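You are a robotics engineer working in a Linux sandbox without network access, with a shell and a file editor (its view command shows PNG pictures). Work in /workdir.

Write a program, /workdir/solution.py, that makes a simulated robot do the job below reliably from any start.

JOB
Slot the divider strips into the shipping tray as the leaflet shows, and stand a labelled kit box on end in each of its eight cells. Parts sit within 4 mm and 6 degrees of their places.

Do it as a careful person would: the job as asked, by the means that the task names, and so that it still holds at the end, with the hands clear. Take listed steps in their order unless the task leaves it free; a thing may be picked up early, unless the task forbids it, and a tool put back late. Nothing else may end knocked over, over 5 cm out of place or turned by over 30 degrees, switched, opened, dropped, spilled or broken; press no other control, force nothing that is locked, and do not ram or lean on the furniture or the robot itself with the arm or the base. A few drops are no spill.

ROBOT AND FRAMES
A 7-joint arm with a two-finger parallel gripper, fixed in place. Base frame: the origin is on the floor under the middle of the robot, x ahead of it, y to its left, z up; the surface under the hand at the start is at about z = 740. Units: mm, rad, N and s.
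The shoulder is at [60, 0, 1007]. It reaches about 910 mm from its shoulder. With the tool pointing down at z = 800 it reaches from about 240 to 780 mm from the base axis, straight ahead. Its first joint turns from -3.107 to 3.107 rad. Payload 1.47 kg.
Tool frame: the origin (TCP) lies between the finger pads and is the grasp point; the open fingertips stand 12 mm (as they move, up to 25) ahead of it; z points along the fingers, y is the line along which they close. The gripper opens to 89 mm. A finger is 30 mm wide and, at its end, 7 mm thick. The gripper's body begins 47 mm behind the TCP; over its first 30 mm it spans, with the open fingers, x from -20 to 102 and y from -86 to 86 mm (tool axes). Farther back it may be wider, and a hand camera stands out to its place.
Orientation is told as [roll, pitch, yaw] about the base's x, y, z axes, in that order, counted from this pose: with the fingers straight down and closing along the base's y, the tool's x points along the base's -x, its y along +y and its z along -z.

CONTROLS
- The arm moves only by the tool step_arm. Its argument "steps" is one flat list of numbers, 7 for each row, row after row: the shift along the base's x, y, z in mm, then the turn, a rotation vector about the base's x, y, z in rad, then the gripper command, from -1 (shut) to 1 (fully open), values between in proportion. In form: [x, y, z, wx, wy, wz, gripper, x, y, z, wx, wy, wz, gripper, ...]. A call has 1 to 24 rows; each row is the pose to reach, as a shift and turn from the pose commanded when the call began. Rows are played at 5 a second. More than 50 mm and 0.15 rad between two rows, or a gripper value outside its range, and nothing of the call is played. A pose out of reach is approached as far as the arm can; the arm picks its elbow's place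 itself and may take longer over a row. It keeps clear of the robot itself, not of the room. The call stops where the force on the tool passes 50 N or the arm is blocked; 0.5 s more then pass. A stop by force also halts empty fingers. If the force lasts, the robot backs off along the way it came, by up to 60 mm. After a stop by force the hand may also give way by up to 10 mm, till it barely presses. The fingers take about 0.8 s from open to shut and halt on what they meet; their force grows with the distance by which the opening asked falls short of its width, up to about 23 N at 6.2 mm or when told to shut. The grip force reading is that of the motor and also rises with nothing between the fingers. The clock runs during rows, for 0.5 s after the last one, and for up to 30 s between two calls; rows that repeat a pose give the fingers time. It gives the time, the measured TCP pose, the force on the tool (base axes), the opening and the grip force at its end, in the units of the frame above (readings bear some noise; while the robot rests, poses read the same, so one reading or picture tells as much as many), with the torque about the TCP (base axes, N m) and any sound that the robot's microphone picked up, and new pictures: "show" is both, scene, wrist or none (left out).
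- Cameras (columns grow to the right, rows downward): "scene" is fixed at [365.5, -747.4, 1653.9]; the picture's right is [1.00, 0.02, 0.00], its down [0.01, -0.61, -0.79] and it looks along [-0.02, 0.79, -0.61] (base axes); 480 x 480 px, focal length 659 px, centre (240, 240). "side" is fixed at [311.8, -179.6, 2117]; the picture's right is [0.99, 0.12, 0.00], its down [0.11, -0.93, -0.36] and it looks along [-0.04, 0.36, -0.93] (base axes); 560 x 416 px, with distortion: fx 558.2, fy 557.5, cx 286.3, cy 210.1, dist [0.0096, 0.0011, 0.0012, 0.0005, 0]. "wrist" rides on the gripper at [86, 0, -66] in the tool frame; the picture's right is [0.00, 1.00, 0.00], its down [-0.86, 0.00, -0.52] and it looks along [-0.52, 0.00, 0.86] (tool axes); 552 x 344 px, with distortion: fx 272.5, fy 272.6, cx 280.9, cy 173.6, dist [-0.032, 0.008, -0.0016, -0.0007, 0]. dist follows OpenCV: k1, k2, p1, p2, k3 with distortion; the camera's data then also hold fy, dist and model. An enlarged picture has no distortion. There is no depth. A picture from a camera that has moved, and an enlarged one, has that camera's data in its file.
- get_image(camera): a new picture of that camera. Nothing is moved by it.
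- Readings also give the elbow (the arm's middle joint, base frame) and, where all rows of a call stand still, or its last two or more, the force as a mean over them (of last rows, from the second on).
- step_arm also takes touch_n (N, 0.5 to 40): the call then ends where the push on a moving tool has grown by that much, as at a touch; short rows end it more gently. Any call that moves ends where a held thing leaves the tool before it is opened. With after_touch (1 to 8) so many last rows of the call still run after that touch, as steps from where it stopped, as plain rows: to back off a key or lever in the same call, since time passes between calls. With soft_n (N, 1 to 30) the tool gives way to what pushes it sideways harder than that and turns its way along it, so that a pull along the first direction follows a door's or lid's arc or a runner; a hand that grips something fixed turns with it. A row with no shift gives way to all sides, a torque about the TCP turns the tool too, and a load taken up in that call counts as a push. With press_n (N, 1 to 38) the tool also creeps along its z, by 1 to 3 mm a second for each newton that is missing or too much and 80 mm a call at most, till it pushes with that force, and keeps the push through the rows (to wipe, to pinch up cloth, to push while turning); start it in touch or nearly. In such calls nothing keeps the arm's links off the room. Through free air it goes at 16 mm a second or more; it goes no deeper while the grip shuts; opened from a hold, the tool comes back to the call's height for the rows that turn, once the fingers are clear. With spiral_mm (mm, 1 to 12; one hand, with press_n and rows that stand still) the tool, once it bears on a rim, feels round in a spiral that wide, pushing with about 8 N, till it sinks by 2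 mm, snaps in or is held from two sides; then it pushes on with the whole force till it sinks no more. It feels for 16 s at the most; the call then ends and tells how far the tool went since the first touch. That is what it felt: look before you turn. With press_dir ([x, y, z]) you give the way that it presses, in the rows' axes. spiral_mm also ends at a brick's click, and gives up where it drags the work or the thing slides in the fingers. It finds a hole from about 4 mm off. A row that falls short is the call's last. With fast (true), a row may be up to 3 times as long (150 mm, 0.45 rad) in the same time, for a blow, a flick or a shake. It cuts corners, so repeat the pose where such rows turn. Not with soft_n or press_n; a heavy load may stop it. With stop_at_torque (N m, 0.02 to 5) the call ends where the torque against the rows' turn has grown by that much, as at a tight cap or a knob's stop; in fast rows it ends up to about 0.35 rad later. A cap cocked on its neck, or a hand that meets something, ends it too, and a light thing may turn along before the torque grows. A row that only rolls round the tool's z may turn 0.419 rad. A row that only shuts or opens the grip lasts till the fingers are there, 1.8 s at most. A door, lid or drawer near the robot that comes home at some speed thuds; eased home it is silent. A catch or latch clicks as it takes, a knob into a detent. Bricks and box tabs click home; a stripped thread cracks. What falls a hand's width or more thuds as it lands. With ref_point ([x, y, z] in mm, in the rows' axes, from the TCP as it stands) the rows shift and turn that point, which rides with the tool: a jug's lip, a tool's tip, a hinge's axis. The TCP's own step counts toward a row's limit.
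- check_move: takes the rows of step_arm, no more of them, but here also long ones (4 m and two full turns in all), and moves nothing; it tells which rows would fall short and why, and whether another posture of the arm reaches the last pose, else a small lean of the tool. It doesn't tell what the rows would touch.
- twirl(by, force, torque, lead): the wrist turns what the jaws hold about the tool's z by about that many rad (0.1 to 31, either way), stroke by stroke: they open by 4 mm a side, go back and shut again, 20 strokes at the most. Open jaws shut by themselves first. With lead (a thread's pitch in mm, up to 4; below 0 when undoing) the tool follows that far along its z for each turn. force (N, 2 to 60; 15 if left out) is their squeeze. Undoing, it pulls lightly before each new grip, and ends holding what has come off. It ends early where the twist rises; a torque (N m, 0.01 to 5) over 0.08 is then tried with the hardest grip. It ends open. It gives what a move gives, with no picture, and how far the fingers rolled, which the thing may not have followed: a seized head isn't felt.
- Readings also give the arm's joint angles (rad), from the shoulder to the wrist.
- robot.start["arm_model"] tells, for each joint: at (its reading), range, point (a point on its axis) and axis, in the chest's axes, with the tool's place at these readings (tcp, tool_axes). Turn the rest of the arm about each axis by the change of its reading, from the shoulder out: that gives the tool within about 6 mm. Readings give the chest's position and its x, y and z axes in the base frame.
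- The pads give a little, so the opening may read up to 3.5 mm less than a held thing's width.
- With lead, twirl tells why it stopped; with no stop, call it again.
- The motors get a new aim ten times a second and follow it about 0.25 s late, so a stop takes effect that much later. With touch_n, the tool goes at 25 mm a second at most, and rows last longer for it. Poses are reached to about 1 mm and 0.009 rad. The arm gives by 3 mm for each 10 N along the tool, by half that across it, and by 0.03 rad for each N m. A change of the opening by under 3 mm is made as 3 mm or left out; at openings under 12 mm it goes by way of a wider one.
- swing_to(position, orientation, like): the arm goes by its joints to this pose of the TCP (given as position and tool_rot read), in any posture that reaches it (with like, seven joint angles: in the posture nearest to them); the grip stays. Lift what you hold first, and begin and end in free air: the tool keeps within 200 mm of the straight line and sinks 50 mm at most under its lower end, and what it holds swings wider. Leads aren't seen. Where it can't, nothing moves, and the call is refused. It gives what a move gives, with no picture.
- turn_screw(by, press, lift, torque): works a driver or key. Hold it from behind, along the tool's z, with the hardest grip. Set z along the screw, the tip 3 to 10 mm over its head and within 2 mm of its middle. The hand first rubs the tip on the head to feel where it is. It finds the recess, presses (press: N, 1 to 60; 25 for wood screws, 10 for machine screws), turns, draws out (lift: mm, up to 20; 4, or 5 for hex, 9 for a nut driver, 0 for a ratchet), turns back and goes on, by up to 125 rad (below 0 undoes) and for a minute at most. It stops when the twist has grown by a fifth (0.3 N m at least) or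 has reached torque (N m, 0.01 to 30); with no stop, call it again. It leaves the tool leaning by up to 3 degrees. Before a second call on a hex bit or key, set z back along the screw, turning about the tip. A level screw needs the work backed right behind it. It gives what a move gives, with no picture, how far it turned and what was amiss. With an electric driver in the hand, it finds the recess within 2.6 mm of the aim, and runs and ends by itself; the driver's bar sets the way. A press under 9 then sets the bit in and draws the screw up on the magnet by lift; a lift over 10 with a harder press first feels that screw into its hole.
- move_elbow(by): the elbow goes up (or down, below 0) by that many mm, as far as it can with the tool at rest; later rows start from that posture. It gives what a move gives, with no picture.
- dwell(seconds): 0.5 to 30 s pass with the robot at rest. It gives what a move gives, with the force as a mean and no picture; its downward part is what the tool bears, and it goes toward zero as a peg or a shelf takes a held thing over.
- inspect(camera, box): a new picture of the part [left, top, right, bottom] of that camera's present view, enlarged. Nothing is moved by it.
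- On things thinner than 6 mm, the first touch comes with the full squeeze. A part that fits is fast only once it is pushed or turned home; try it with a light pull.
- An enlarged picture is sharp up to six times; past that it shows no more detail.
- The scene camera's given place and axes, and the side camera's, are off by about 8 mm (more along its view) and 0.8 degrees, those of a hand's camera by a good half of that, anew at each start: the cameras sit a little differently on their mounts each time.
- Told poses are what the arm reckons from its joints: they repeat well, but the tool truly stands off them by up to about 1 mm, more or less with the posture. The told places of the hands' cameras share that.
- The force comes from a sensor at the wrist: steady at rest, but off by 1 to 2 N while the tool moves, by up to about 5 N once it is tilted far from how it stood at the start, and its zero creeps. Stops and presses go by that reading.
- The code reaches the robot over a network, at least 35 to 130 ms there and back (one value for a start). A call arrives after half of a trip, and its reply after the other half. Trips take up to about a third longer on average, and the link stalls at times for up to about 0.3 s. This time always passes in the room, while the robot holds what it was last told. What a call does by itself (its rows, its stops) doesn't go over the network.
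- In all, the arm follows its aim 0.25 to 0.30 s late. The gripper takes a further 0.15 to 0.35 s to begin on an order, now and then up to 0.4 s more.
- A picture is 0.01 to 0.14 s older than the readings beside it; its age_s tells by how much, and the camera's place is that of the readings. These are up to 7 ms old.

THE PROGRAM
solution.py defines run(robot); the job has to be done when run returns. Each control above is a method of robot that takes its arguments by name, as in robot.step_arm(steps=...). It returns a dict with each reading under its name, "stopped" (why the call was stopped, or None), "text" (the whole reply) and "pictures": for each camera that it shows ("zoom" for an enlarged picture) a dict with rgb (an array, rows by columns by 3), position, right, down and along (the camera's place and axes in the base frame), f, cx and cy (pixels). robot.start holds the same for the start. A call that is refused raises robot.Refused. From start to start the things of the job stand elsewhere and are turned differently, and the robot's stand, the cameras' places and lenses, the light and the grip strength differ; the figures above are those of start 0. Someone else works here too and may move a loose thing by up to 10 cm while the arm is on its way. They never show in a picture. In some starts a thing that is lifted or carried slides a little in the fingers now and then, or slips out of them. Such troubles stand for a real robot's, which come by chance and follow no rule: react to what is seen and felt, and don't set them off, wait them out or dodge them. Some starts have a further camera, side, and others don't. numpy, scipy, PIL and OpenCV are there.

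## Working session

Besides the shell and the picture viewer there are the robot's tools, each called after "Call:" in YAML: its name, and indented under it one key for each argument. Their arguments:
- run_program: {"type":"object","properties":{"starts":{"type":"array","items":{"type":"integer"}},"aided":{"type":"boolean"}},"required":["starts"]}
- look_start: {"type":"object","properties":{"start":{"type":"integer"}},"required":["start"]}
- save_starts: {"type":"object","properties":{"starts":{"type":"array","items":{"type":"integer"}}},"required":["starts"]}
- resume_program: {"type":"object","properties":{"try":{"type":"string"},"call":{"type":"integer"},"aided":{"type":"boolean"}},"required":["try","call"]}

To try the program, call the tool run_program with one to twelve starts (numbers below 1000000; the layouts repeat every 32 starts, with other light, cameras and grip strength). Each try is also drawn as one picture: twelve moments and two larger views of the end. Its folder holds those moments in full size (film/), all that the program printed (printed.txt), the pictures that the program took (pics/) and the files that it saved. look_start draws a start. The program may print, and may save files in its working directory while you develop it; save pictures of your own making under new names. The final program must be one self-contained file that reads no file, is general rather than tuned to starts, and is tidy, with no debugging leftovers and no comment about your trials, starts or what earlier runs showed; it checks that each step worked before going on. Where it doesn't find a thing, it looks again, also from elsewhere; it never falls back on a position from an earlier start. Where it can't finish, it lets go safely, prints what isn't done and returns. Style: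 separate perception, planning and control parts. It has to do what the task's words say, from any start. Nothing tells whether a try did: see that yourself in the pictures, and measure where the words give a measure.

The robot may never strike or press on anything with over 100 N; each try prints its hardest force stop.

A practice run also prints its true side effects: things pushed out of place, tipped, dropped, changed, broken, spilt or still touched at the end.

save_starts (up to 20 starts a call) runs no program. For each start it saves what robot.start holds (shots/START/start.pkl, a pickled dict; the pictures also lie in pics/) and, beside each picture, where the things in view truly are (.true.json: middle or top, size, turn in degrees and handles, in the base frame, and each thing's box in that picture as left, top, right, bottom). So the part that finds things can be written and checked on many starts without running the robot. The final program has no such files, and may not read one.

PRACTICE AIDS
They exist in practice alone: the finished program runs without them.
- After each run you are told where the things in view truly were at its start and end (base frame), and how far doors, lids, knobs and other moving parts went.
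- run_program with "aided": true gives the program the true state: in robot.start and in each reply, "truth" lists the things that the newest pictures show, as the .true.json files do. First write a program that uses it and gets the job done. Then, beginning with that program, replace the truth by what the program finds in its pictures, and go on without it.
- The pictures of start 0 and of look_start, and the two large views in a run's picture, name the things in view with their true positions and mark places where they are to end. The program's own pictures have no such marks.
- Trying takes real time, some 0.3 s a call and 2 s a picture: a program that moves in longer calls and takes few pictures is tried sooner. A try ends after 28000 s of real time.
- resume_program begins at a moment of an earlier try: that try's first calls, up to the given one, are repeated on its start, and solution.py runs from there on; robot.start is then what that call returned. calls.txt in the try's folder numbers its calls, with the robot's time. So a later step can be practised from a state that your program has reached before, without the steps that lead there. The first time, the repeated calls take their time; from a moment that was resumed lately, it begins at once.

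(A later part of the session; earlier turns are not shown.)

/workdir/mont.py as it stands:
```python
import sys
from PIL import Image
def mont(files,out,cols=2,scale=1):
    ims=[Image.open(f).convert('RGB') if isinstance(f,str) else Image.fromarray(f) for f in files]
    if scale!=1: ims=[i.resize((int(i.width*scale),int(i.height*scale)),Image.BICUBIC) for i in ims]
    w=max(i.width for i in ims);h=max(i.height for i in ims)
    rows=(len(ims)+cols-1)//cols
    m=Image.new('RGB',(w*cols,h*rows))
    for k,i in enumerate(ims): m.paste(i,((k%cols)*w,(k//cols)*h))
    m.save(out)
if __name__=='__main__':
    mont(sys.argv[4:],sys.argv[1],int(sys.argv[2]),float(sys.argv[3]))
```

```bash
cd /workdir && cat src/20_fit.py src/25_find.py
```

```text
# ======================================================================================
# Perception: pictures, and fitting a model to them
# ======================================================================================

class View:
    """An undistorted picture with its camera. `mount` corrects the camera's told pose."""

    def __init__(self, picture, mount, screens=()):
        self.rgb = np.asarray(picture["rgb"], np.float32)
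        axes = np.column_stack([picture[key] for key in ("right", "down", "along")])
        self.told = pose(picture["position"], Rotation.from_matrix(axes).as_matrix())
        self.focal, self.centre = picture["f"], np.array([picture["cx"], picture["cy"]]) - 0.5
        self.mount, self.screens = mount, list(screens)
        self._channels, self._edges = {}, {}

    @property
    def camera(self):
        return self.told @ self.mount

    def project(self, points):
        """Pixels and depths of points."""
        local = apply(inverse(self.camera), points)
        depth = np.maximum(local[..., 2], 1.0)
        return self.centre + self.focal * local[..., :2] / depth[..., None], depth

    def rays(self, pixels):
        flat = (pixels - self.centre) / self.focal
        return np.concatenate([flat, np.ones_like(flat[..., :1])], axis=-1) @ self.camera[:3, :3].T

    def on_level(self, pixels, height):
        """Where the pixels' rays meet a level plane."""
        rays, eye = self.rays(pixels), self.camera[:3, 3]
        return eye + rays * (height - eye[2]) / np.minimum(rays[..., 2:], -1e-3)

    def open_pixels(self):
        """A mask of the pixels that the hand doesn't hide, less the picture's border."""
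        mask = np.zeros(self.rgb.shape[:2], np.uint8)
        mask[2:-2, 2:-2] = 1
        for block in self.screens:
            cv2.fillConvexPoly(mask, cv2.convexHull(np.int32(self.project(block.corners())[0])), 0)
        return mask > 0

    def sees(self, points, blocks=(), border=3):
        """Which points lie in the picture and are hidden neither by the hand nor by the blocks."""
        pixels, depth = self.project(points)
        limit = np.array(self.rgb.shape[1::-1]) - 1 - border
        seen = (depth > 20) & (pixels > border).all(axis=-1) & (pixels < limit).all(axis=-1)
        for block in (*self.screens, *blocks):
            seen[seen] = ~block.hides(points[seen], self.camera[:3, 3])
        return seen

    def channel(self, weights):
        """A mix of the colours, scaled so that it doesn't depend on the exposure."""
        if weights not in self._channels:
            level = np.percentile(self.rgb[::4, ::4].mean(axis=2), 80) + 5
            self._channels[weights] = self.rgb @ np.float32(weights) / np.float32(level)
        return self._channels[weights]

    def edges(self, weights):
        if weights not in self._edges:
            self._edges[weights] = EdgeMap(self, weights)
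        return self._edges[weights]


def sample(image, pixels):
    """The image's values at an array of pixels with two leading axes."""
    pixels = pixels.astype(np.float32)
    return cv2.remap(image, pixels[..., 0], pixels[..., 1], cv2.INTER_LINEAR,
                     borderMode=cv2.BORDER_REPLICATE)


class Scan:
    """How much a picture looks like a model's edges along short lines across each of them."""

    STEP = 0.5        # pixels between samples
    CONTRAST = 0.03   # change of brightness per pixel that counts as half an edge

    def __init__(self, view, model, frame, reach, blocks=()):
        self.view = view
        points = apply(frame, model.points)
        own = [block.grown(-0.3).at(frame) for block in model.opaque]
        shown = np.sum(model.facing * (apply(inverse(frame), view.camera[:3, 3]) - model.points), axis=1) >= 0
        self.index = np.flatnonzero(shown & view.sees(points, [*own, *blocks]))
        if not len(self.index):
            return
        points, axes = points[self.index], frame[:3, :3]
        self.pixels, depth = view.project(points)
        self.scale = view.focal / depth

        def motion(shift):
            return (view.project(points + 0.01 * shift)[0] - self.pixels) / 0.01

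        run = motion(model.tangents[self.index] @ axes.T)
        normal = unit(run[:, ::-1] * [1, -1])
        across = np.sum(motion(model.across[self.index] @ axes.T) * normal, axis=1)
        self.normal = normal * np.where(across < 0, -1, 1)[:, None]
        moves = [*axes.T, *(np.cross(axis, points - frame[:3, 3]) for axis in axes.T)]
        self.slope = np.column_stack([np.sum(motion(m / 50) * 50 * self.normal, axis=1) for m in moves])
        widths = model.widths[self.index]
        half_width = np.where(widths > 0, np.hypot(widths * self.scale + np.abs(across), 2.0) / 2, 0)
        self.middle = int(np.clip(reach * np.median(self.scale), 4, 120) / self.STEP)
        self.response = self._respond(view.channel(model.channel), run * min(model.spacing, 4) / 3,
                                      half_width, model.kinds[self.index] != EITHER)

    def _respond(self, image, run, half_width, signed):
        pad = int(half_width.max() / self.STEP) + 8
        offsets = np.arange(-self.middle - pad, self.middle + pad + 1) * self.STEP
        line = self.pixels[:, None] + offsets[:, None] * self.normal[:, None]
        profile = np.mean([sample(image, line + k * run[:, None]) for k in (-1, -0.5, 0, 0.5, 1)], axis=0)
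        rise = ndimage.gaussian_filter1d(profile, 0.8 / self.STEP, axis=1, order=1) / self.STEP
        rise[~signed] = np.abs(rise[~signed])
        columns, rows = np.meshgrid(np.arange(pad, len(offsets) - pad), np.arange(len(rise)))
        shift = half_width[:, None] / self.STEP
        up = np.maximum(sample(rise, np.dstack([columns - shift, rows])), 0)
        down = np.maximum(-sample(rise, np.dstack([columns + shift, rows])), 0)
        strength = np.where(shift > 0, np.sqrt(up * down), up)
        return strength / (strength + self.CONTRAST)

    def scores(self, steps, slack):
        """The summed response for each of many small moves of the model."""
        size = 2 * int(slack * np.median(self.scale) / self.STEP) + 1
        spread = ndimage.maximum_filter1d(self.response ** 2, size, axis=1)
        spread = np.pad(ndimage.uniform_filter1d(spread, size, axis=1), ((0, 0), (1, 1)))
        columns = np.rint(np.float32(self.slope / self.STEP) @ np.float32(steps.T)).astype(np.int32)
        columns = np.clip(columns + self.middle + 1, 0, spread.shape[1] - 1)
        return np.take_along_axis(spread, columns, axis=1).sum(axis=0)

    def peaks(self, window):
        """For each point, the offset (pixels) and strength of the best edge near it."""
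        r = self.response
        offsets = (np.arange(r.shape[1]) - self.middle) * self.STEP
        is_peak = np.pad((r[:, 1:-1] > r[:, :-2]) & (r[:, 1:-1] >= r[:, 2:]), ((0, 0), (1, 1)))
        best = np.argmax(r ** 2 * is_peak * np.exp(-0.5 * (offsets / window[:, None]) ** 2), axis=1)
        best, rows = np.clip(best, 1, r.shape[1] - 2), np.arange(len(r))
        before, top, after = r[rows, best - 1], r[rows, best], r[rows, best + 1]
        fine = np.clip(0.5 * (before - after) / np.minimum(before - 2 * top + after, -1e-6), -1, 1)
        return offsets[best] + fine * self.STEP, top * is_peak[rows, best]


class Fit:
    """A model's pose, with the share and number of its visible points that the pictures confirm.

    `doubt` is how far (mm) the model could shift before the pictures would speak against it.
    """

    def __init__(self, model, frame, support=0.0, count=0, doubt=np.inf, matches=()):
        self.model, self.frame, self.support, self.count = model, frame, support, count
        self.doubt, self.matches = doubt, matches
        self.merit = count * (support - 0.25)

    def holds(self, support=0.5, doubt=1.5):
        return self.support >= support and self.count >= 25 and self.doubt <= doubt


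def freedom(shifts, degrees, about=np.eye(4)):
    """The ways a model may move, one a row: along and round the axes of a pose in its own frame."""
    pivot, axes = about[:3, 3], about[:3, :3].T
    rows = [[*(shift * axis), 0, 0, 0] for shift, axis in zip(shifts, axes) if shift]
    rows += [np.r_[np.cross(pivot, axis), axis] * angle * DEG for angle, axis in zip(degrees, axes) if angle]
    return np.array(rows)


def on_the_level(frame, shift, degrees):
    """The freedom of a thing that can only slide and turn on what it rests on."""
    return freedom((shift, shift, 0), (0, 0, degrees), pose(axes=frame[:3, :3].T))


def scans_of(views, model, frame, reach, blocks):
    scans = [Scan(view, model, frame, reach, blocks) for view in views]
    return [scan for scan in scans if len(scan.index)]


def search_pose(views, model, frame, ways, grain, blocks=()):
    """Tries a grid of poses, `grain` mm apart and within `ways` of the given one; gives the best."""
    travel = np.linalg.norm(ways[:, None, :3] + np.cross(ways[:, None, 3:], model.points), axis=2).max(axis=1)
    scans = scans_of(views, model, frame, np.linalg.norm(travel) + grain, blocks)
    if not scans:
        return frame
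    ticks = [np.arange(-count, count + 1) / max(count, 1) for count in np.int32(travel / grain)]
    shares = np.stack(np.meshgrid(*ticks), axis=-1).reshape(-1, len(ways))
    total = sum(scan.scores(shares @ ways, grain / 2) for scan in scans)
    return nudged(frame, shares[np.argmax(total * (1 - 0.01 * np.linalg.norm(shares, axis=1)))] @ ways)


def refine_pose(views, model, frame, ways, blocks=(), windows=(1.5, 1.0, 0.6, 0.4, 0.4)):
    """Draws the model onto the nearest edges."""
    moved = np.zeros(len(ways))
    for window in windows:
        scans = scans_of(views, model, frame, 3 * window, blocks)
        if not scans:
            return Fit(model, frame)
        gates = [np.hypot(window * scan.scale, 0.9) for scan in scans]
        found = [scan.peaks(gate) for scan, gate in zip(scans, gates)]
        offset, strength = (np.concatenate(column) for column in zip(*found))
        gate, slope = np.concatenate(gates), np.vstack([scan.slope for scan in scans]) @ ways.T
        weight = strength ** 2 / (1 + (offset / gate) ** 2) ** 2 / gate ** 2
        stiffness = slope.T @ (slope * weight[:, None]) + np.eye(len(ways))
        step = np.linalg.solve(stiffness, slope.T @ (weight * offset) - moved)
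        frame, moved = nudged(frame, step @ ways), moved + step
    level_shifts = (frame[:3, :3] @ ways[:, :3].T)[:2]
    doubt = np.sqrt(np.trace(level_shifts @ np.linalg.solve(stiffness, level_shifts.T)))
    matches = []
    for scan, limit, (shift, power) in zip(scans, gates, found):
        good = (np.abs(shift) < limit) & (power > 0.3)
        pixels = scan.pixels + scan.normal * shift[:, None]
        matches.append((scan.view, scan.index[good], pixels[good], scan.normal[good]))
    count = sum(len(match[1]) for match in matches)
    return Fit(model, frame, count / len(offset), count, doubt, matches)


def fit_pose(views, model, frame, ways, blocks=(), grain=1.5):
    return refine_pose(views, model, search_pose(views, model, frame, ways, grain, blocks), ways, blocks)


def calibrate_mount(views, tray, blocks=()):
    """Finds how the hand's camera sits on its mount from several views of the tray.

    Gives the mount and the tray's pose, or None if too few of the views show the tray well.
    """
    matches = []
    for view in views:
        rough = search_pose([view], TRAY, tray, freedom((16, 16, 12), (0, 0, 2)), 2.0, blocks)
        fit = refine_pose([view], TRAY, rough, freedom((9, 9, 9), (1, 1, 2)), blocks)
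        if fit.support > 0.5 and fit.count > 100:
            matches += fit.matches
    if len(matches) < 3:
        return None
    start = views[0].mount

    def unpack(values):
        return nudged(start, values[:6]), nudged(tray, [*values[6:9], 0, 0, values[9]])

    def errors(values):
        mount, frame = unpack(values)
        wobbles = values[10:].reshape(-1, 6)
        parts = [mount[:3, 3] / [5, 5, 8], rotvec_of(mount) / (0.6 * DEG), [(frame[2, 3] - TABLE) / 0.7],
                 (wobbles / [0.4, 0.4, 0.4, 0.001, 0.001, 0.001]).ravel()]
        for (view, index, pixels, normal), wobble in zip(matches, wobbles):
            view.mount = nudged(mount, wobble)
            seen = view.project(apply(frame, TRAY.points[index]))[0]
            parts.append(np.sum((seen - pixels) * normal, axis=1))
        return np.concatenate(parts)

    result = least_squares(errors, np.zeros(10 + 6 * len(matches)), x_scale="jac")
    mount, frame = unpack(result.x)
    for view in views:
        view.mount = mount
    return mount, frame


# ======================================================================================
# Perception: finding parts whose place isn't known
# ======================================================================================

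class EdgeMap:
    """A picture's straight edges, and for each direction where it has edges and bright lines."""

    DIRECTIONS = 16
    CHANCE = 0.3   # a response that speaks neither for nor against a guess

    def __init__(self, view, channel):
        self.view = view
        image = view.channel(channel)
        lines = cv2.createLineSegmentDetector().detect(np.uint8(np.clip(image * 140, 0, 255)))[0]
        lines = np.zeros((0, 2, 2)) if lines is None else lines.reshape(-1, 2, 2)
        self.lines = lines[np.linalg.norm(lines[:, 1] - lines[:, 0], axis=1) > 16]
        dy, dx = (ndimage.gaussian_filter(image, 0.9, order=order) for order in ((1, 0), (0, 1)))
        slope, way = np.hypot(dx, dy), np.arctan2(dy, dx)
        angles = np.arange(self.DIRECTIONS, dtype=np.float32) * np.float32(2 * np.pi / self.DIRECTIONS)
        edges = [slope / (slope + Scan.CONTRAST) * (np.cos(way - angle) > 0.95) for angle in angles]
        near = [cv2.warpAffine(edge, np.float32([[1, 0, 1.5 * np.cos(angle)], [0, 1, 1.5 * np.sin(angle)]]),
                               image.shape[::-1]) for edge, angle in zip(edges, angles)]
        half = self.DIRECTIONS // 2
        kinds = [edges, np.maximum(edges, np.roll(edges, half, axis=0)),
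                 np.sqrt(np.multiply(near, np.roll(near, half, axis=0)))]
        maps = [[cv2.blur(cv2.dilate(layer, np.ones((5, 5))), (3, 3)) for layer in kind] for kind in kinds]
        self.maps = np.int8((np.array(maps) - self.CHANCE) * 100) * np.int8(view.open_pixels())

    def score(self, model, chosen, frames):
        """How much the picture speaks for each of many poses, going by the chosen model points."""
        local = np.float32(inverse(self.view.camera) @ frames)
        x, y, depth = np.moveaxis(local[:, :3, :3] @ np.float32(model.points[chosen].T) + local[:, :3, 3:], 1, 0)
        depth = np.maximum(depth, 1)
        x, y = x / depth, y / depth

        def in_picture(vectors):
            turned = local[:, :3, :3] @ np.float32(vectors[chosen].T)
            return turned[:, 0] - x * turned[:, 2], turned[:, 1] - y * turned[:, 2]

        (run_x, run_y), (in_x, in_y) = in_picture(model.tangents), in_picture(model.across)
        normal = np.arctan2(-run_x, run_y) + np.float32(np.pi) * (run_y * in_x < run_x * in_y)
        way = np.rint(normal * (self.DIRECTIONS / 2 / np.pi)).astype(int) % self.DIRECTIONS
        rows, columns = (np.clip(np.rint(value * self.view.focal + centre), 0, size - 1).astype(int)
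                         for value, centre, size in zip((y, x), self.view.centre[::-1], self.maps.shape[2:]))
        return self.maps[model.kinds[chosen], way, rows, columns].sum(axis=1) / (100 * len(chosen))


def seen_from_above(model, frame, points):
    """Which of the model's points lie on its upper side."""
    above = apply(frame, points) + 10 * Z
    hidden = np.zeros(len(above), bool)
    for block in model.opaque:
        hidden |= block.grown(9).at(frame).hides(above, frame[:3, 3] + 1e5 * Z)
    return ~hidden


def level_guesses(edge_map, model, attitude):
    """Poses that lay a level edge of the model, turned and shifted on the level, on a line of the picture."""
    guesses = []
    upper = seen_from_above(model, attitude, np.mean(model.straights, axis=1))
    for start, end in apply(attitude, model.straights)[upper]:
        if abs(end[2] - start[2]) > 1:
            continue
        length = np.linalg.norm(end - start)
        lines = edge_map.view.on_level(edge_map.lines, start[2])
        lines = np.concatenate([lines, lines[:, ::-1]])
        runs = lines[:, 1] - lines[:, 0]
        lack = length - np.linalg.norm(runs, axis=1)
        keep = (lack > -25) & (lack < 0.7 * length)
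        yaws = np.arctan2(runs[keep, 1], runs[keep, 0]) - np.arctan2(*(end - start)[1::-1])
        moves = np.tile(np.eye(4), (len(yaws), 1, 1))
        moves[:, :2, :2] = np.moveaxis([[np.cos(yaws), -np.sin(yaws)], [np.sin(yaws), np.cos(yaws)]], 2, 0)
        for share in (-0.5, 0, 0.5):
            middles = lines[keep].mean(axis=1) + share * lack[keep, None] * unit(runs[keep])
            moves[:, :3, 3] = middles - moves[:, :3, :3] @ ((start + end) / 2)
            guesses.append(moves @ attitude)
    return np.concatenate(guesses)


def best_guesses(views, model, guesses, chosen, count):
    """The best of many guessed poses, no two of them alike."""
    chosen = chosen[::len(chosen) // 90 + 1]
    scores = np.zeros(len(guesses))
    for view, first in itertools.product(views, range(0, len(guesses), 4000)):
        scores[first:first + 4000] += view.edges(model.channel).score(model, chosen, guesses[first:first + 4000])
    corners = guesses[:, :3, :3] @ model.hull.corners().T + guesses[:, :3, 3:]
    best = []
    while len(best) < count and np.any(scores > 0):
        k = np.argmax(scores)
        best.append(guesses[k])
        scores[np.linalg.norm(corners - corners[k], axis=1).max(axis=1) < 14] = 0
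    return best


def find_resting(views, model, attitude, count, blocks=(), wanted=None):
    """Fits of a model that rests in a known attitude at a known height, best first.

    `wanted` tells for an array of middles which of them are of interest.
    """
    guesses = np.concatenate([level_guesses(view.edges(model.channel), model, attitude) for view in views])
    if wanted:
        guesses = guesses[wanted((guesses @ model.hull.frame)[:, :3, 3])]
    upper = np.flatnonzero(seen_from_above(model, attitude, model.points))
    fits = [fit_pose(views, model, guess, on_the_level(guess, 8, 4), blocks, 2.0)
            for guess in best_guesses(views, model, guesses, upper, count)]
    return sorted(fits, key=lambda fit: -fit.merit)
```

```bash
cd /workdir && cat src/27_scene.py src/30_plan.py
```

```text
# ======================================================================================
# Perception: what stands where
# ======================================================================================

def facing_the_robot(tray):
    """Of the tray's two like poses, the one whose front (-y) is toward the robot."""
    return tray if tray[:3, 1] @ (tray[:3, 3] - SHOULDER) > 0 else tray @ HALF_TURN


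def like_poses(model, frame):
    """The poses that are as good as this one: a strip may be turned end for end."""
    return [frame] if model is BOX else [frame, frame @ HALF_TURN]


def is_notched(views, frame, blocks):
    """Whether a strip's top edge is broken by slots, as the white one's is."""
    along = np.add.outer((-PITCH, 0, PITCH), np.arange(-16, 16.1, 0.5))
    points = apply(frame, along[..., None] * X + WHITE.size[2] * Z)
    lines = np.vstack([sample(view.channel(GREY), view.project(points)[0])[view.sees(points, blocks).all(axis=1)]
                       for view in views])
    dips = ndimage.uniform_filter1d(lines, 9, axis=1).min(axis=1) / np.percentile(lines, 70, axis=1)
    trace(f"notch {np.median(dips):.2f}", None)
    return len(dips) > 0 and np.median(dips) < 0.83


def apart_from_each_other(fits, count, support):
    """The things of the best fits, no two of them in one place."""
    things = []
    for fit in sorted(fits, key=lambda fit: -fit.merit):
        thing = Thing(fit.model, fit.frame)
        if fit.holds(support) and not any(thing.overlaps(other) for other in things):
            things.append(thing)
    return things[:count]


class Scene:
    """The tray, the parts seated in it, the loose parts, and the things to keep clear of."""

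    def __init__(self, tray):
        self.tray = Thing(TRAY, tray)
        self.seated = []     # the places that are filled
        self.loose = []
        self.fixtures = {}   # the leaflet and the strip holder, by model
        self.footings = []   # points where things were seen to stand on the table

    def target(self, place):
        return self.tray.frame @ place.frame

    def others(self, but=None):
        return [thing for thing in (*self.loose, *self.fixtures.values()) if thing is not but]

    def seat(self, place):
        self.seated.append(place)
        self.tray.model = tray_model(self.seated)

    def blocks(self, but=None):
        """Everything solid, less one thing."""
        tray = [] if but is self.tray else [block.at(self.tray.frame) for block in self.tray.model.opaque]
        return tray + [thing.block for thing in self.others(but)]

    def lacking(self, model):
        """How many parts of this kind are neither seated nor in sight."""
        known = sum(thing.model is model for thing in (*self.seated, *self.loose))
        return sum(place.model is model for place in PLACES) - known

    def confirm(self, thing, views, ways, support=0.5):
        """Tells whether a thing is near where it is thought to be, and corrects its pose if so."""
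        fit = fit_pose(views, thing.model, thing.frame, ways, self.blocks(but=thing))
        trace("confirm", thing, fit)
        if fit.holds(support):
            thing.frame = fit.frame
        return fit.holds(support)

    def gone(self, view, but=None):
        """The loose parts that the view should show and doesn't."""
        missed = []
        for part in self.loose:
            blocks = self.blocks(but=part)
            top = apply(part.frame, part.model.points[seen_from_above(part.model, part.frame, part.model.points)])
            if part is not but and view.sees(top, blocks).mean() > 0.7:
                fit = fit_pose([view], part.model, part.frame, on_the_level(part.frame, 4, 2), blocks)
                trace("gone?", part, fit)
                missed += [part] * (fit.support < 0.33)
        return missed

    def find_tray(self, views):
        """Finds the tray anew, with what is seated in it."""
        old = self.tray.frame
        blocks = [thing.block for thing in self.others()]
        for rough in find_resting(views, TRAY, pose(TABLE * Z), 6, blocks):
            frame = min(like_poses(TRAY, rough.frame), key=lambda frame: apart(frame, old)[1])
            fit = fit_pose(views, self.tray.model, frame, on_the_level(frame, 5, 2), blocks)
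            trace("find tray", self.tray, fit)
            if fit.holds(0.6) and fit.count > 150:
                self.tray.frame = fit.frame
                return True
        return False

    def find_fixture(self, model, views):
        blocks = self.blocks(but=self.fixtures.get(model))
        fits = find_resting(views, model, pose(TABLE * Z), 10, blocks, self._off([self.tray]))
        trace("fixture", None, *fits[:2])
        if fits and fits[0].holds(0.4, 5.0):
            self.fixtures[model] = Thing(model, fits[0].frame)

    @staticmethod
    def _off(things):
        """A test for points that are neither in nor under the things."""
        return lambda points: ~np.any([thing.block.hides(points, thing.middle + 1e5 * Z)
                                       | thing.block.hides(points, thing.middle - 1e5 * Z) for thing in things], axis=0)

    def find_standing_boxes(self, views):
        fits = find_resting(views, BOX, pose(TABLE * Z), 8 + 4 * self.lacking(BOX), self.blocks(),
                            self._off([self.tray, *self.others()]))
        self.loose += apart_from_each_other(fits, self.lacking(BOX), 0.45)

    def find_standing_strips(self, views):
        wanted = self._off([self.tray, *self.others(but=self.fixtures.get(HOLDER))])
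        fits = [fit for model in (WHITE, BEIGE) if self.lacking(model)
                for fit in find_resting(views, model, pose((TABLE + FLOOR) * Z), 30, self.blocks(), wanted)]
        for strip in apart_from_each_other(fits, self.lacking(WHITE) + self.lacking(BEIGE), 0.5):
            strip.model = WHITE if is_notched(views, strip.frame, self.blocks()) else BEIGE
            if self.lacking(strip.model) and self.confirm(strip, views, freedom((18, 2, 0), (0, 0, 1))):
                self.loose.append(strip)

    def find_loose(self, views):
        """Finds all that stands outside the tray anew."""
        self.loose = []
        self.fixtures.pop(HOLDER, None)
        self.find_fixture(LEAFLET, views)
        if self.lacking(BOX):
            self.find_standing_boxes(views)
        self.find_standing_strips(views)
        self.find_fixture(HOLDER, views)
        corners = np.vstack([thing.block.corners() for thing in (self.tray, *self.others())])
        self.footings += list(corners[corners[:, 2] < TABLE + 3, :2])

    def fit_at(self, place, views):
        """Fits a part where it should sit in the tray, or somewhat above."""
        blocks = self.blocks()
        top = pose(Z * place.model.size[2])
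        rough = search_pose(views, place.model, self.target(place), freedom((8, 8, 10), (0, 0, 2), top), 1.5, blocks)
        fit = refine_pose(views, place.model, rough, freedom((8, 8, 10), (2, 4, 3), top), blocks)
        trace("at place", Thing(place.model, self.target(place)), fit)
        return fit

    def is_seated(self, place, fit):
        offset, angle = apart(fit.frame @ place.model.hull.frame, self.tray.frame @ place.block.frame)
        return fit.holds() and offset < 3.7 and angle < 4.5 * DEG


# ======================================================================================
# Planning
# ======================================================================================

TWIST_LIMIT = 155 * DEG


def within_reach(tool, pivot=None):
    """The tool pose, leaned outward about the pivot as far as is needed to reach it."""
    pivot = apply(tool, 40 * Z) if pivot is None else pivot
    axis = unit(np.cross(pivot - SHOULDER, Z))
    for angle in np.arange(0, 50, 0.5) * DEG:
        leaned = turned_about(tool, pivot, axis * angle)
        if spare_reach(leaned) > 0:
            break
    return leaned


def raised(tool, by):
    return within_reach(shifted(tool, by * Z))


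def sweep(start, goal, inward=0.0):
    """Tool poses from start to goal round the arm's first axis, wound the way the last joint allows."""
    ends = []
    for tool in (start, goal):
        lean, heading = lean_and_heading(tool)
        angle = bearing(tool[:3, 3])
        wound = angle + twist(tool)
        ends.append([angle, radius(tool[:3, 3]), tool[2, 3], wound + wrap(heading - wound), *lean])
    count = int(max(apart(start, goal)[0] / 12, abs(ends[1][3] - ends[0][3]) / 0.08)) + 2
    values = np.linspace(*ends, count)
    values[:, 1] -= inward * np.sin(np.linspace(0, np.pi, count))
    return [within_reach(pose(polar(*value[:3]), turn(value[4:]) @ pointing_down(value[3])))
            for value in values[1:-1]] + [goal]


def clearance(points, frames, blocks, most=60.0):
    """The least distance between the blocks and points that are carried through these poses."""
    cloud = np.concatenate([apply(frame, points) for frame in frames])
    for block in blocks:
        corners = block.corners()
        near = cloud[cloud[:, 2] < corners[:, 2].max() + most]
        near = near[((near > corners.min(axis=0) - most) & (near < corners.max(axis=0) + most)).all(axis=1)]
        most = block.distance(near).min(initial=most)
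        if most < 0:
            break
    return most


def plan_route(start, goal, points, blocks, margin):
    """Legs from start to goal: up, across at the lowest height that keeps the margin, and down."""
    best, widest = None, 4.0
    for rise, inward in itertools.product((0, 15, 30, 45, 60, 80, 100, 125, 150, 175, 220, 280), (0, 50, 110)):
        height = goal[2, 3] + rise
        first, last = raised(start, max(height - start[2, 3], 0)), raised(goal, rise)
        across = sweep(first, last, inward)
        room = clearance(points, [first, *across], blocks, margin)
        if room > widest + 1 or room >= margin:
            best, widest = [sweep(start, first), across, sweep(last, goal)], room
        if room >= margin:
            break
    return best


def view_pose(camera_on_tool, point, distance, twisted, pitch):
    """The tool pose that has the point a little above the picture's middle, clear of the fingers."""
    axes = pointing_down(bearing(point) + twisted) @ turn(Y * pitch)
    camera = pose(axes=axes) @ camera_on_tool
    return within_reach(pose(point - apply(camera, (0, -0.09 * distance, distance)), axes), point)


class Grip:
    """A way to take a part by its faces: the tool's pose in the part's frame, and the opening to come with."""

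    def __init__(self, tool, opening, cost):
        self.tool, self.opening, self.cost = tool, opening, cost


def grips_of(model):
    """Grips at the top edge, square ones first.

    A strip is taken off its middle: there the fingers miss the strip that crosses it, and the camera
    sees its near end.
    """
    offset, depth = {BOX: (0.0, -6.0), WHITE: (27.0, 5.0), BEIGE: (34.0, 5.0)}[model]
    grips = []
    for side, pitch, skew in itertools.product((1, -1), range(-28, 29, 4), range(-24, 25, 2)):
        square = pose((side * offset, 0, model.size[2] - depth), pointing_down(0 if side > 0 else np.pi))
        tool = turned_about(square, apply(square, 15 * Z), (skew * X + pitch * Y) * DEG)
        for gap, cost in ((16, 0), (9, 6)):
            opening = int(model.size[1] + gap + abs(skew) // 4 * 2)
            grips.append(Grip(tool, opening, cost + abs(pitch) + 2 * abs(skew) + 10 * (skew != 0)))
    return grips


def is_square(hold):
    """Whether the part lies flat between the pads and hangs about straight down."""
    return abs(hold[2, 1]) < 2 * DEG and hold[2, 2] < -np.cos(18 * DEG)


def placing_pose(model, target, hold, tray):
    """The tool pose that brings a held part to the target, and what speaks against it.

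    The camera sees the tray best from outside its rim.
    """
    options = []
    for frame in like_poses(model, target):
        tool = frame @ inverse(hold)
        inward = tool[:3, 0] @ (tray[:3, 3] - target[:3, 3]) > 20
        options.append((frame, 5 * inward + abs(twist(tool)) + 100 * (abs(twist(tool)) > TWIST_LIMIT)))
    return min(options, key=lambda option: option[1])


def choose_grip(scene, part, place):
    """The best grip that the arm reaches and that has room, or None."""
    grips = []
    for grip in grips_of(part.model):
        tool = part.frame @ grip.tool
        if min(spare_reach(tool), spare_reach(shifted(tool, 25 * Z))) > 1 and abs(twist(tool)) < TWIST_LIMIT:
            grip.cost += placing_pose(part.model, scene.target(place), inverse(grip.tool), scene.tray.frame)[1]
            grip.cost += 0.5 * abs(twist(tool))
            grips.append(grip)
    blocks = scene.blocks(but=part)
    for grip in sorted(grips, key=lambda grip: grip.cost)[:150]:
        approach = [shifted(part.frame @ grip.tool, rise * Z) for rise in (0, 30)]
        if clearance(hand_points(grip.opening), approach, blocks, 2.0) >= 2.0:
            return grip
    return None


def choose_part(scene, place):
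    """The loose part that is easiest to take for this place, with its grip."""
    options = [(part, choose_grip(scene, part, place)) for part in scene.loose if part.model is place.model]
    options = [(part, grip) for part, grip in options if grip]
    return min(options, key=lambda option: option[1].cost + radius(option[0].middle) / 20, default=(None, None))


def free_spot(scene, box):
    """An upright pose for a box on a clear part of the table, well within reach and near where it is."""
    table = cv2.convexHull(np.float32(scene.footings))
    blocks = scene.blocks(but=box) + [scene.tray.block]
    start = box.frame[:3, 3]
    spots = [start + (x, y, 0) for x, y in itertools.product(range(-400, 401, 20), repeat=2)]
    spots = [spot for spot in spots
             if 380 < radius(spot) < 670 and cv2.pointPolygonTest(table, tuple(spot[:2]), True) > 45]
    for margin, spot in itertools.product((45.0, 22.0), sorted(spots, key=lambda spot: np.linalg.norm(spot - start))):
        frame = level_pose(*spot[:2], TABLE, yaw_of(box.frame) + bearing(spot) - bearing(start))
        if clearance(BOX.skin, [frame], blocks, margin) >= margin:
            return frame
    return None


def entry_height(scene, place):
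    """How far above its place a part is when it enters, and when it is clear of all that is in the tray."""
    tops = [TRAY_SIZE[2]] + [other.block.corners()[:, 2].max() for other in scene.seated]
    return max(top for top in tops if top < BOX.size[2]) - place.frame[2, 3], max(tops) - place.frame[2, 3]


def release_offset(scene, place):
    """Where to let go, from the place (tray's axes): beside a seated box only the fingertips have room."""
    sides = [np.sign(other.frame[1, 3] - place.frame[1, 3]) for other in scene.seated
             if other.model is place.model is BOX and apart(other.frame, place.frame)[0] < 1.1 * PITCH]
    return np.array([0, -0.5 * sum(sides), 11.0]) if sides else -2.0 * Z
```

```bash
cd /workdir && cat src/40_control.py src/50_job.py; cat dev/trace.py dev/harness.py
```

```text
# ======================================================================================
# Control
# ======================================================================================

class Trouble(Exception):
    """A step didn't go as planned."""


class Arm:
    """Moves the tool through poses, works the gripper and takes the hand camera's pictures."""

    ROW_TIME, ROW_TURN, ROWS = 0.2, 0.14, 20

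    def __init__(self, robot):
        self.robot = robot
        self.reading = robot.start
        self.asked_opening = robot.start["opening"]
        self.mount = np.eye(4)
        picture = robot.start["pictures"]["wrist"]
        self.picture_size = picture["rgb"].shape[1::-1]
        self.camera_on_tool = inverse(self.tool) @ View(picture, self.mount).told

    @property
    def tool(self):
        spin = Rotation.from_euler("xyz", self.reading["tool_rot"]).as_matrix()
        return pose(self.reading["position"], spin @ pointing_down(np.pi))

    @property
    def opening(self):
        return self.reading["opening"]

    def _call(self, control, **arguments):
        """Makes a call; tells whether it ended early at a touch that was asked for."""
        try:
            self.reading = control(**arguments)
        except self.robot.Refused as refusal:
            raise Trouble(f"a move was refused: {refusal}") from refusal
        stopped = self.reading["stopped"]
        if stopped and not ("touch_n" in arguments and "as was asked" in stopped):
            raise Trouble(f"the arm {stopped}")
        return bool(stopped)

    def _play(self, rows, **options):
        start, steps = self.tool, []
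        for row in rows:
            steps += [*(row[:3, 3] - start[:3, 3]), *rotvec_of(row[:3, :3] @ start[:3, :3].T),
                      np.clip(2 * self.asked_opening / FULL_OPENING - 1, -1, 1)]
        touched = self._call(self.robot.step_arm, steps=[float(value) for value in steps], **options)
        if not touched and np.any(np.array(apart(self.tool, rows[-1])) > (6.0, 0.05)):
            raise Trouble("the arm fell short of its goal")
        return touched

    def follow(self, path, speed=200.0, touch=None):
        """Goes through tool poses, easing in and out; with `touch` (N) it tells whether it ended at a touch."""
        path = [self.tool, *path]
        lengths = [max(np.divide(apart(a, b), (speed * self.ROW_TIME, self.ROW_TURN))) for a, b in zip(path, path[1:])]
        marks = np.concatenate([[0], np.cumsum(np.maximum(lengths, 1e-6))])
        places = interp1d(marks, np.array(path)[:, :3, 3], axis=0)
        turns = Slerp(marks, Rotation.from_matrix(np.array(path)[:, :3, :3]))
        cuts = np.linspace(0, marks[-1], int(marks[-1] // self.ROWS) + 2)
        for begin, end in zip(cuts, cuts[1:]):
            count = int(np.ceil(end - begin))
            paces = np.ones(count) if touch else np.r_[0.3, 0.7, np.ones(count - 1), 0.6, 0.2, 0]
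            stops = np.minimum(begin + (end - begin) * np.cumsum(paces) / paces.sum(), end)
            rows = [pose(place, axes) for place, axes in zip(places(stops), turns(stops).as_matrix())]
            if self._play(rows, **({"touch_n": touch} if touch else {})):
                return True
        return False

    def move(self, goal, **how):
        return self.follow([goal], **how)

    def settle(self, goal):
        """Goes to a pose and takes out most of what the arm misses it by."""
        for share in (1.0, 0.6, 0.6):
            distance, angle = apart(self.tool, goal)
            if distance < 0.55 and angle < 0.005:
                break
            miss = inverse(self.tool) @ goal
            share = share if distance > 1.5 else 0.6
            self.move(nudged(self.tool, share * np.r_[miss[:3, 3], rotvec_of(miss)]), speed=80.0)

    def grip(self, opening):
        self.asked_opening = opening
        self._play([self.tool])

    @property
    def askew(self):
        """Whether the elbow has drifted out of the arm's upright plane."""
        return abs(self.reading["joint angles"][2]) > 0.35

    def swing(self, goal):
        """Goes by the joints to a pose in free air, and has the elbow in the arm's plane there."""
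        joints = self.reading["joint angles"]
        spin = Rotation.from_matrix(goal[:3, :3] @ pointing_down(np.pi).T)
        like = [bearing(goal[:3, 3]), joints[1], 0, joints[3], 0, joints[5], -twist(goal)]
        self._call(self.robot.swing_to, position=goal[:3, 3].tolist(), orientation=spin.as_euler("xyz").tolist(),
                   like=[float(angle) for angle in like])

    def look(self):
        reply = self.robot.inspect(camera="wrist", box=[0, 0, *self.picture_size])
        fingers = [block.grown(0.5).at(self.tool) for block in finger_blocks(self.opening + 2)]
        return View(reply["pictures"]["zoom"], self.mount, fingers)


# ======================================================================================
# The job
# ======================================================================================

class Packer:
    """Fills the tray's places one by one, and takes stock anew whenever a step goes amiss."""

    TRIES = 3

    def __init__(self, robot):
        self.arm = Arm(robot)
        overview = View(robot.start["pictures"]["scene"], np.eye(4))
        self.work_bearing = bearing(overview.on_level(overview.centre, TABLE))
        self.scene, self.lost_at = None, None
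        self.held, self.hold = None, None   # the part in the fingers, and its pose in the tool frame

    # ---- getting about and looking ----

    def travel(self, goal, margin=20.0):
        """Goes to a tool pose on a route that is clear of all that is known."""
        points = hand_points(int(max(self.arm.opening, self.arm.asked_opening)))
        if self.held:
            points = np.vstack([points, apply(self.hold, self.held.model.skin)])
        blocks = self.scene.blocks(but=self.held) if self.scene else []
        legs = plan_route(self.arm.tool, goal, points, blocks, margin)
        if not legs:
            raise Trouble("there is no clear route")
        for leg in legs:
            if np.any(np.array(apart(self.arm.tool, leg[-1])) > (1.5, 0.01)):
                self.arm.follow(leg, speed=140.0 if self.held else 230.0)

    def look_at(self, point, twisted=90, pitch=0.3, distance=300.0):
        """A view of a point from high enough to be clear of the leaflet."""
        self.travel(view_pose(self.arm.camera_on_tool, point, distance, twisted * DEG, pitch))
        return self.arm.look()

    def look_along(self, reach, half_angle, twisted=90):
        """Views along an arc over the table."""
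        leftmost = min(self.work_bearing + half_angle * DEG, MAST_BEARING - 8 * DEG * (reach > 600))
        angles = np.linspace(self.work_bearing - half_angle * DEG, leftmost, 7)
        if bearing(self.arm.tool[:3, 3]) > self.work_bearing:
            angles = angles[::-1]
        return [self.look_at(polar(angle, reach, TABLE + 110), twisted) for angle in angles]

    def look_around(self, point):
        """Views of one spot from all sides."""
        spot = polar(min(bearing(point), MAST_BEARING - 10 * DEG), np.clip(radius(point), 400, 720), TABLE + 80)
        return [self.look_at(spot, twisted, pitch) for twisted, pitch in ((140, 0.0), (90, 0.5), (0, 0.0), (-90, -0.2))]

    def straighten_arm(self):
        self.arm.asked_opening = FULL_OPENING
        self.arm.follow(sweep(self.arm.tool, raised(self.arm.tool, max(TABLE + 370 - self.arm.tool[2, 3], 0))))
        self.arm.swing(pose(polar(self.work_bearing, 450, TABLE + 370), pointing_down(self.work_bearing + 90 * DEG)))

    def calibrate(self, views):
        """Finds the tray, and from more views of it how the camera sits on the hand."""
        fits = [fit for view in views for fit in find_resting([view], TRAY, pose(TABLE * Z), 3)]
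        fits = [fit_pose([fit.matches[0][0]], TRAY, fit.frame, freedom((8, 8, 18), (0, 0, 1)), grain=2.0)
                for fit in fits if fit.matches]
        best = max(fits, key=lambda fit: fit.merit, default=None)
        trace("first tray", None, best)
        if not best or not best.holds(0.4, 9.0):
            raise Trouble("the tray wasn't found")
        tray = best.frame
        views += self.look_around(tray[:3, 3])
        for _ in range(2):
            result = calibrate_mount(views, tray)
            if not result:
                raise Trouble("the tray wasn't seen well enough")
            self.arm.mount, tray = result
        trace(f"mount {self.arm.mount[:3, 3]} {rotvec_of(self.arm.mount) / DEG} tray {tray[:3, 3]}", None)
        self.scene = Scene(facing_the_robot(tray))

    def take_stock(self):
        """Looks the table over; where things are missing, looks again from other places."""
        self.straighten_arm()
        views = []
        for reach, half_angle, twisted in ((560, 60, 90), (700, 50, 90), (420, 80, 60)):
            views += self.look_along(reach, half_angle, twisted)
            if not self.scene:
                with contextlib.suppress(Trouble):
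                    self.calibrate(views)
            elif not self.scene.find_tray(views):
                continue
            if not self.scene:
                continue
            self.work_bearing = bearing(self.scene.tray.middle)
            for place in PLACES:
                if place not in self.scene.seated and self.scene.is_seated(place, self.scene.fit_at(place, views)):
                    self.scene.seat(place)
            self.scene.find_loose(views)
            trace("stock " + str([(t.model.name[:5], *np.round(t.middle[:2]).tolist()) for t in self.scene.others()]), None)
            if LEAFLET in self.scene.fixtures and not any(map(self.scene.lacking, (WHITE, BEIGE, BOX))):
                return
            if self.lost_at is not None:
                self.look_around(self.lost_at)
                raise SystemError("fallen part")
        if not self.scene:
            raise Trouble("the tray wasn't found")

    # ---- taking a part ----

    def pick(self, part, grip):
        arm, scene = self.arm, self.scene
        arm.asked_opening = 70
        self.travel(raised(part.frame @ grip.tool, 70 if part.model is BOX else 115), margin=12.0)
        view = arm.look()
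        if not scene.confirm(part, [view], on_the_level(part.frame, 9, 4)) or scene.gone(view, but=part):
            raise Trouble(f"the {part.model.name} or a part near it isn't where it was")
        arm.asked_opening = grip.opening
        arm.follow(sweep(arm.tool, raised(part.frame @ grip.tool, 40)), speed=120.0)
        if arm.move(part.frame @ grip.tool, touch=4.0):
            raise Trouble(f"the fingers met something on their way to the {part.model.name}")
        if not scene.confirm(part, [arm.look()], freedom((6, 3, 1), (0.5, 0.5, 2)), support=0.35):
            raise Trouble(f"the {part.model.name} isn't between the fingers")
        arm.grip(0)
        if not -3.0 < arm.opening - part.model.size[1] < 6.0:
            raise Trouble(f"the fingers didn't close on the {part.model.name}")
        self.held, self.hold = part, inverse(arm.tool) @ part.frame
        arm.move(raised(arm.tool, 12 if part.model is BOX else 24), speed=50.0)
        self.measure_hold(arm.look(), roll=4 + abs(grip.tool[1, 2]) / DEG)

    def measure_hold(self, view, roll=1.0):
        """Finds how the part now sits in the fingers; it may have slid or turned between the pads."""
        part = self.held
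        if self.arm.opening < part.model.size[1] - 3.0:
            raise Trouble(f"the {part.model.name} slipped out of the fingers")
        part.frame = self.arm.tool @ self.hold
        pads = pose(apply(inverse(self.hold), 12 * Z))
        near = fit_pose([view], part.model, part.frame, freedom((3, 1.4, 3), (roll, 1.5, 0.7), pads))
        rough = search_pose([view], part.model, part.frame, freedom((12, 0, 14), (roll, 14, 0), pads), 2.5)
        far = fit_pose([view], part.model, rough, freedom((3, 1.4, 6), (1, 1.5, 0.7), pads))
        trace("hold", part, near, far)
        fit = far if far.count > near.count + 1 else near
        if not fit.holds(0.35, 3.0):
            raise Trouble(f"the {part.model.name} wasn't made out in the fingers")
        part.frame, self.hold = fit.frame, inverse(self.arm.tool) @ fit.frame

    def let_go(self):
        self.arm.grip(max(self.arm.opening + 5.5, 16))
        self.held = None
        self.arm.move(raised(self.arm.tool, 35), speed=50.0)

    def set_down(self):
        """Stands the held box on a clear spot from which it can be taken squarely."""
        box = self.held
        spot = free_spot(self.scene, box)
        if spot is None:
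            raise Trouble("there is no room to set the box down")
        self.travel(shifted(spot, 14 * Z) @ inverse(self.hold), margin=10.0)
        self.measure_hold(self.arm.look(), roll=4.0)
        self.arm.move(shifted(spot, 6 * Z) @ inverse(self.hold), speed=60.0)
        self.arm.move(shifted(spot, -2 * Z) @ inverse(self.hold), speed=10.0, touch=3.0)
        self.arm.grip(self.arm.opening + 10)
        self.let_go()
        box.frame = spot

    # ---- putting it in its place ----

    def tool_for(self, place, offset):
        """The tool pose that has the held part at an offset (tray's axes) from its place."""
        tray = self.scene.tray.frame
        frame, _ = placing_pose(place.model, tray @ place.frame, self.hold, tray)
        return shifted(frame, tray[:3, :3] @ offset) @ inverse(self.hold)

    def sight_tray(self, view):
        return self.scene.confirm(self.scene.tray, [view], on_the_level(self.scene.tray.frame, 6, 2), support=0.55)

    def follow_tray(self):
        """Looks for the tray round where it was, with the part still in the fingers."""
        views = []
        for twisted in (90, 0, -90)[::1 if twist(self.arm.tool) > 0 else -1]:
            heading = bearing(self.scene.tray.middle) + twisted * DEG
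            tool = pose(np.r_[self.scene.tray.middle[:2], TABLE + 400], pointing_down(heading)) @ pose(70 * X)
            self.travel(within_reach(tool))
            views.append(self.arm.look())
            views[-1].screens.append(self.held.model.hull.at(self.arm.tool @ self.hold))
        self.held.frame = self.arm.tool @ self.hold
        if not self.scene.find_tray(views):
            raise Trouble("the tray isn't where it was")

    def line_up(self, place, height):
        """Measures the hold and the tray and brings the part over its place; tells whether the tray was there."""
        for _ in range(3):
            view = self.arm.look()
            self.measure_hold(view)
            if not self.sight_tray(view):
                return False
            goal = within_reach(self.tool_for(place, np.r_[release_offset(self.scene, place)[:2], height]))
            distance, angle = apart(self.arm.tool, goal)
            self.arm.settle(goal)
            if distance < 4 and angle < 1.5 * DEG:
                break
        return True

    def insert(self, place):
        entry, clear = entry_height(self.scene, place)
        offset = release_offset(self.scene, place)
        for nudge in ((0, 0), (0, 0), (0, 0), (1.2, 0), (-1.2, 0), (0, 1.2), (0, -1.2)):
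            self.travel(within_reach(self.tool_for(place, (clear + 22) * Z)))
            if not self.line_up(place, clear + 22):
                self.follow_tray()
                continue
            if self.arm.move(self.tool_for(place, np.r_[offset[:2], entry + 5]), touch=5.0):
                continue
            if not self.line_up(place, entry + 5):
                continue
            aside = offset + place.frame[:3, :2] @ nudge
            self.arm.settle(self.tool_for(place, np.r_[aside[:2], entry + 5]))
            self.arm.move(self.tool_for(place, aside), touch=6.0)
            left = (self.arm.tool @ self.hold)[2, 3] - self.scene.target(place)[2, 3]
            trace(f"left {left:.1f}", None)
            if left < (24 if place.model is BOX else 5):
                self.scene.loose.remove(self.held)
                self.let_go()
                return
        raise Trouble(f"the {place.model.name} didn't go into its place")

    def check(self, place):
        """Looks from above and from the front whether the part sits in its place."""
        arm, scene = self.arm, self.scene
        arm.asked_opening = FULL_OPENING
        arm.move(raised(arm.tool, 55 if place.model is BOX else 110))
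        views = [arm.look()]
        aside = arm.tool[:3, 1] * np.sign(arm.tool[:3, 1] @ (SHOULDER - arm.tool[:3, 3]))
        arm.move(within_reach(shifted(arm.tool, 70 * aside + 10 * Z)))
        views.append(arm.look())
        if arm.askew:
            arm.swing(arm.tool)
        scene.confirm(scene.tray, views, on_the_level(scene.tray.frame, 6, 2), support=0.4)
        if not scene.is_seated(place, scene.fit_at(place, views)):
            raise Trouble(f"the {place.model.name} doesn't sit in its place")
        scene.seat(place)

    def fill(self, place):
        for _ in range(3):
            part, grip = choose_part(self.scene, place)
            if not part:
                raise Trouble(f"no {place.model.name} is there to be taken")
            trace(f"--- place {PLACES.index(place)} from {part.middle} grip cost {grip.cost:.0f} open {grip.opening}", None)
            self.pick(part, grip)
            if is_square(self.hold) or part.model is not BOX:
                self.insert(place)
                self.check(place)
                return
            self.set_down()
        raise Trouble(f"no square grip on the {place.model.name} was found")

    def free_hand(self):
        """After trouble: lets go of what the fingers hold, where that is safe."""
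        if self.held and self.arm.opening > self.held.model.size[1] - 3.0:
            if self.held.model is BOX:
                self.set_down()
            else:
                self.arm.move(shifted(self.arm.tool, (TABLE + 40 - self.arm.tool[2, 3]) * Z), touch=4.0)
                self.let_go()
        elif self.arm.asked_opening == 0:
            self.lost_at = self.arm.tool[:3, 3]
            self.let_go()
        self.held = None

    def pack(self):
        stale = True
        for place in PLACES:
            for _ in range(self.TRIES):
                try:
                    if stale:
                        self.free_hand()
                        self.take_stock()
                    stale = False
                    if place not in self.scene.seated:
                        self.fill(place)
                    break
                except Trouble as trouble:
                    print(f"Looking again: {trouble}.")
                    stale = True
            else:
                print("NOT DONE from place", PLACES.index(place))
                return
        print("DONE")


def run(robot):
    Packer(robot).pack()


def trace(tag, thing, *fits):
    out = []
    for f in fits:
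        if f is None: continue
        d = f.frame if thing is None else inverse(thing.frame) @ f.frame
        out.append('%s s%.2f n%d d%.1f [%s]' % (f.model.name[:5], f.support, f.count, f.doubt, ' '.join('%.1f' % v for v in np.r_[d[:3, 3], rotvec_of(d) / DEG])))
    print(tag, ' | '.join(out))


import pickle as _pk, traceback as _tb, time as _tm
_run = run
class _Rec:
    def __init__(s, r):
        s._r = r; s.start = r.start; s.Refused = r.Refused
        s.log = [('start', {}, s._strip(r.start))]
    def _strip(s, rep):
        d = dict(rep); d['pictures'] = {k: {a: b for a, b in v.items() if a != 'rgb'} for k, v in rep.get('pictures', {}).items()}
        return d
    def __getattr__(s, name):
        def call(**kw):
            rep = getattr(s._r, name)(**kw)
            s.log.append((name, kw, s._strip(rep)))
            if 'position' in rep and name != 'inspect':
                print('  #%d t%.0f' % (len(s.log) - 1, rep['t']), rep['position'], rep['tool_rot'], rep['contact_force'], rep['opening'], (rep['stopped'] or '')[11:60], *[l for l in rep['text'].split('\n') if l.startswith(('heard', 'out of'))])
            return rep
        return call
def run(robot):
    rec = _Rec(robot)
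    np.set_printoptions(precision=2, suppress=True, linewidth=200)
    try:
        _run(rec)
    except Exception:
        print('CRASH', _tb.format_exc())
    _pk.dump(rec.log, open('log.pkl', 'wb'))
    print('cpu', _tm.process_time())
    print(' ' * 3000)
```

```bash
cd /workdir && cat dev/util.py dev/ed.py dev/mont.py 2>/dev/null; ls dev runs; ls runs/008_start2 | head; cat runs/008_start2/calls.txt | tail -3
```

```text
import os; os.environ["OMP_NUM_THREADS"]=os.environ["OPENBLAS_NUM_THREADS"]="1"
import json,glob,sys,os,pickle
sys.path.insert(0,'/workdir')
exec(''.join(open(f).read() for f in sorted(glob.glob('/workdir/src/*.py'))))
exec(open('/workdir/dev/trace.py').read())
from PIL import Image
from mont import mont
np.set_printoptions(precision=2,suppress=True,linewidth=160)
def loadpic(path):
    d=json.load(open(path[:-4]+'.json')); d['rgb']=np.array(Image.open(path).convert('RGB')); return d
def draw(view,items,s=2,blocks=()):
    im=cv2.resize(view.rgb.astype(np.uint8),None,fx=s,fy=s,interpolation=cv2.INTER_CUBIC)
    for model,fit in items:
        fr=fit.frame if hasattr(fit,'frame') else fit
        P=apply(fr,model.points); ok=view.sees(P,[b.grown(-.3).at(fr) for b in model.opaque]+list(blocks))
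        good=set()
        for m in getattr(fit,'matches',()):
            if m[0] is view: good=set(m[1])
        for i,p in zip(np.flatnonzero(ok),view.project(P[ok])[0]):
            cv2.circle(im,tuple(int(round(x)) for x in ((p+.5)*s-.5)*16),20,(0,255,0) if i in good else (255,0,0),-1,cv2.LINE_AA,4)
    return im
def v6(T): return np.r_[T[:3,3],rotvec_of(T)/DEG]
def loadrun(d):
    """list of (name,kw,reply) with rgb restored"""
    d=d if d.startswith('/') else '/workdir/runs/'+d
    log=pickle.load(open(glob.glob(d+'/**/log.pkl',recursive=True)[0],'rb'))
    files={}
    for f in sorted(glob.glob(d+'/pics/*.png'),key=lambda f:int(os.path.basename(f).split('_')[0])): files.setdefault(f[:-4].split('_')[-1],[]).append(f)
    for name,kw,rep in log:
        for cam,p in rep['pictures'].items():
            if files.get(cam):
                p['file']=files[cam].pop(0); p['rgb']=np.array(Image.open(p['file']).convert('RGB'))
    return log
def tool_of(rep): return pose(rep['position'],Rotation.from_euler('xyz',rep['tool_rot']).as_matrix()@pointing_down(np.pi))
def runviews(log,mount=np.eye(4)):
    V=[];last=None
    for k,(name,kw,rep) in enumerate(log):
        if name=='inspect':
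            if kw['camera']!='wrist': continue
            v=View(rep['pictures']['zoom'],mount,[b.grown(1.5).at(tool_of(last)) for b in finger_blocks(last['opening'])])
            v.call=k; v.truth=rep.get('truth'); v.tool=tool_of(last); V.append(v)
        elif 'position' in rep: last=rep
    return V
def truths(log):
    T={}
    for n,k,r in log:
        for t in r.get('truth',[]): T.setdefault((t['name'],tuple(t['centre'])),t)
    return list(T.values())
def tpose(t): return level_pose(*t['centre'][:2],t['foot_top_z'][0],t['yaw']*DEG)
STARTS=(0,3,4,5,6,7,8,9,11,13,16)
def data006(s):
    m,T=pickle.load(open('/workdir/dev/mounts006.pkl','rb'))[s]
    log=loadrun(f'006_start{s}'); return runviews(log,m),truths(log),T
def runmount(d):
    import re
    l=[l for l in open(f'/workdir/runs/{d}/printed.txt') if l.startswith('mount')][0]
    a,b,c=[np.array(x.split(),float) for x in re.findall(r'\[(.*?)\]',l)]
    return pose(a,turn(b*DEG))
def rv(d):
    log=loadrun(d); return log,{v.call:v for v in runviews(log,runmount(d))}
def sub(f,*pairs):
    import glob
    f=glob.glob('/workdir/src/'+f+'*')[0] if f[0].isdigit() else f
    s=open(f).read()
    for a,b in zip(pairs[::2],pairs[1::2]):
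        if isinstance(a,tuple):
            i=s.index(a[0]); j=s.index(a[1],i) if a[1] else len(s); s=s[:i]+b+s[j:]
        else:
            assert s.count(a)==1,(f,a,s.count(a)); s=s.replace(a,b)
    open(f,'w').write(s)
dev:
aided1.py
base0.py
collect1.py
collect2.py
ed.py
harness.py
mounts006.pkl
post.py
t1.py
t2.py
t3.py
t4.py
t5.py
t6.py
t7.py
trace.py
util.py

runs:
002_start1
003_start1
004_start0
005_start1
005_start2
005_start3
005_start4
005_start5
005_start6
005_start7
005_start8
006_start0
006_start11
006_start13
006_start16
006_start2
006_start3
006_start4
006_start5
006_start6
006_start7
006_start8
006_start9
007_start2
008_start0
008_start2
calls.txt
film
film.png
log.pkl
pics
printed.txt
solution.py
805 1430.1 s inspect
806 1433.9 s step_arm
807 1434.0 s inspect
```

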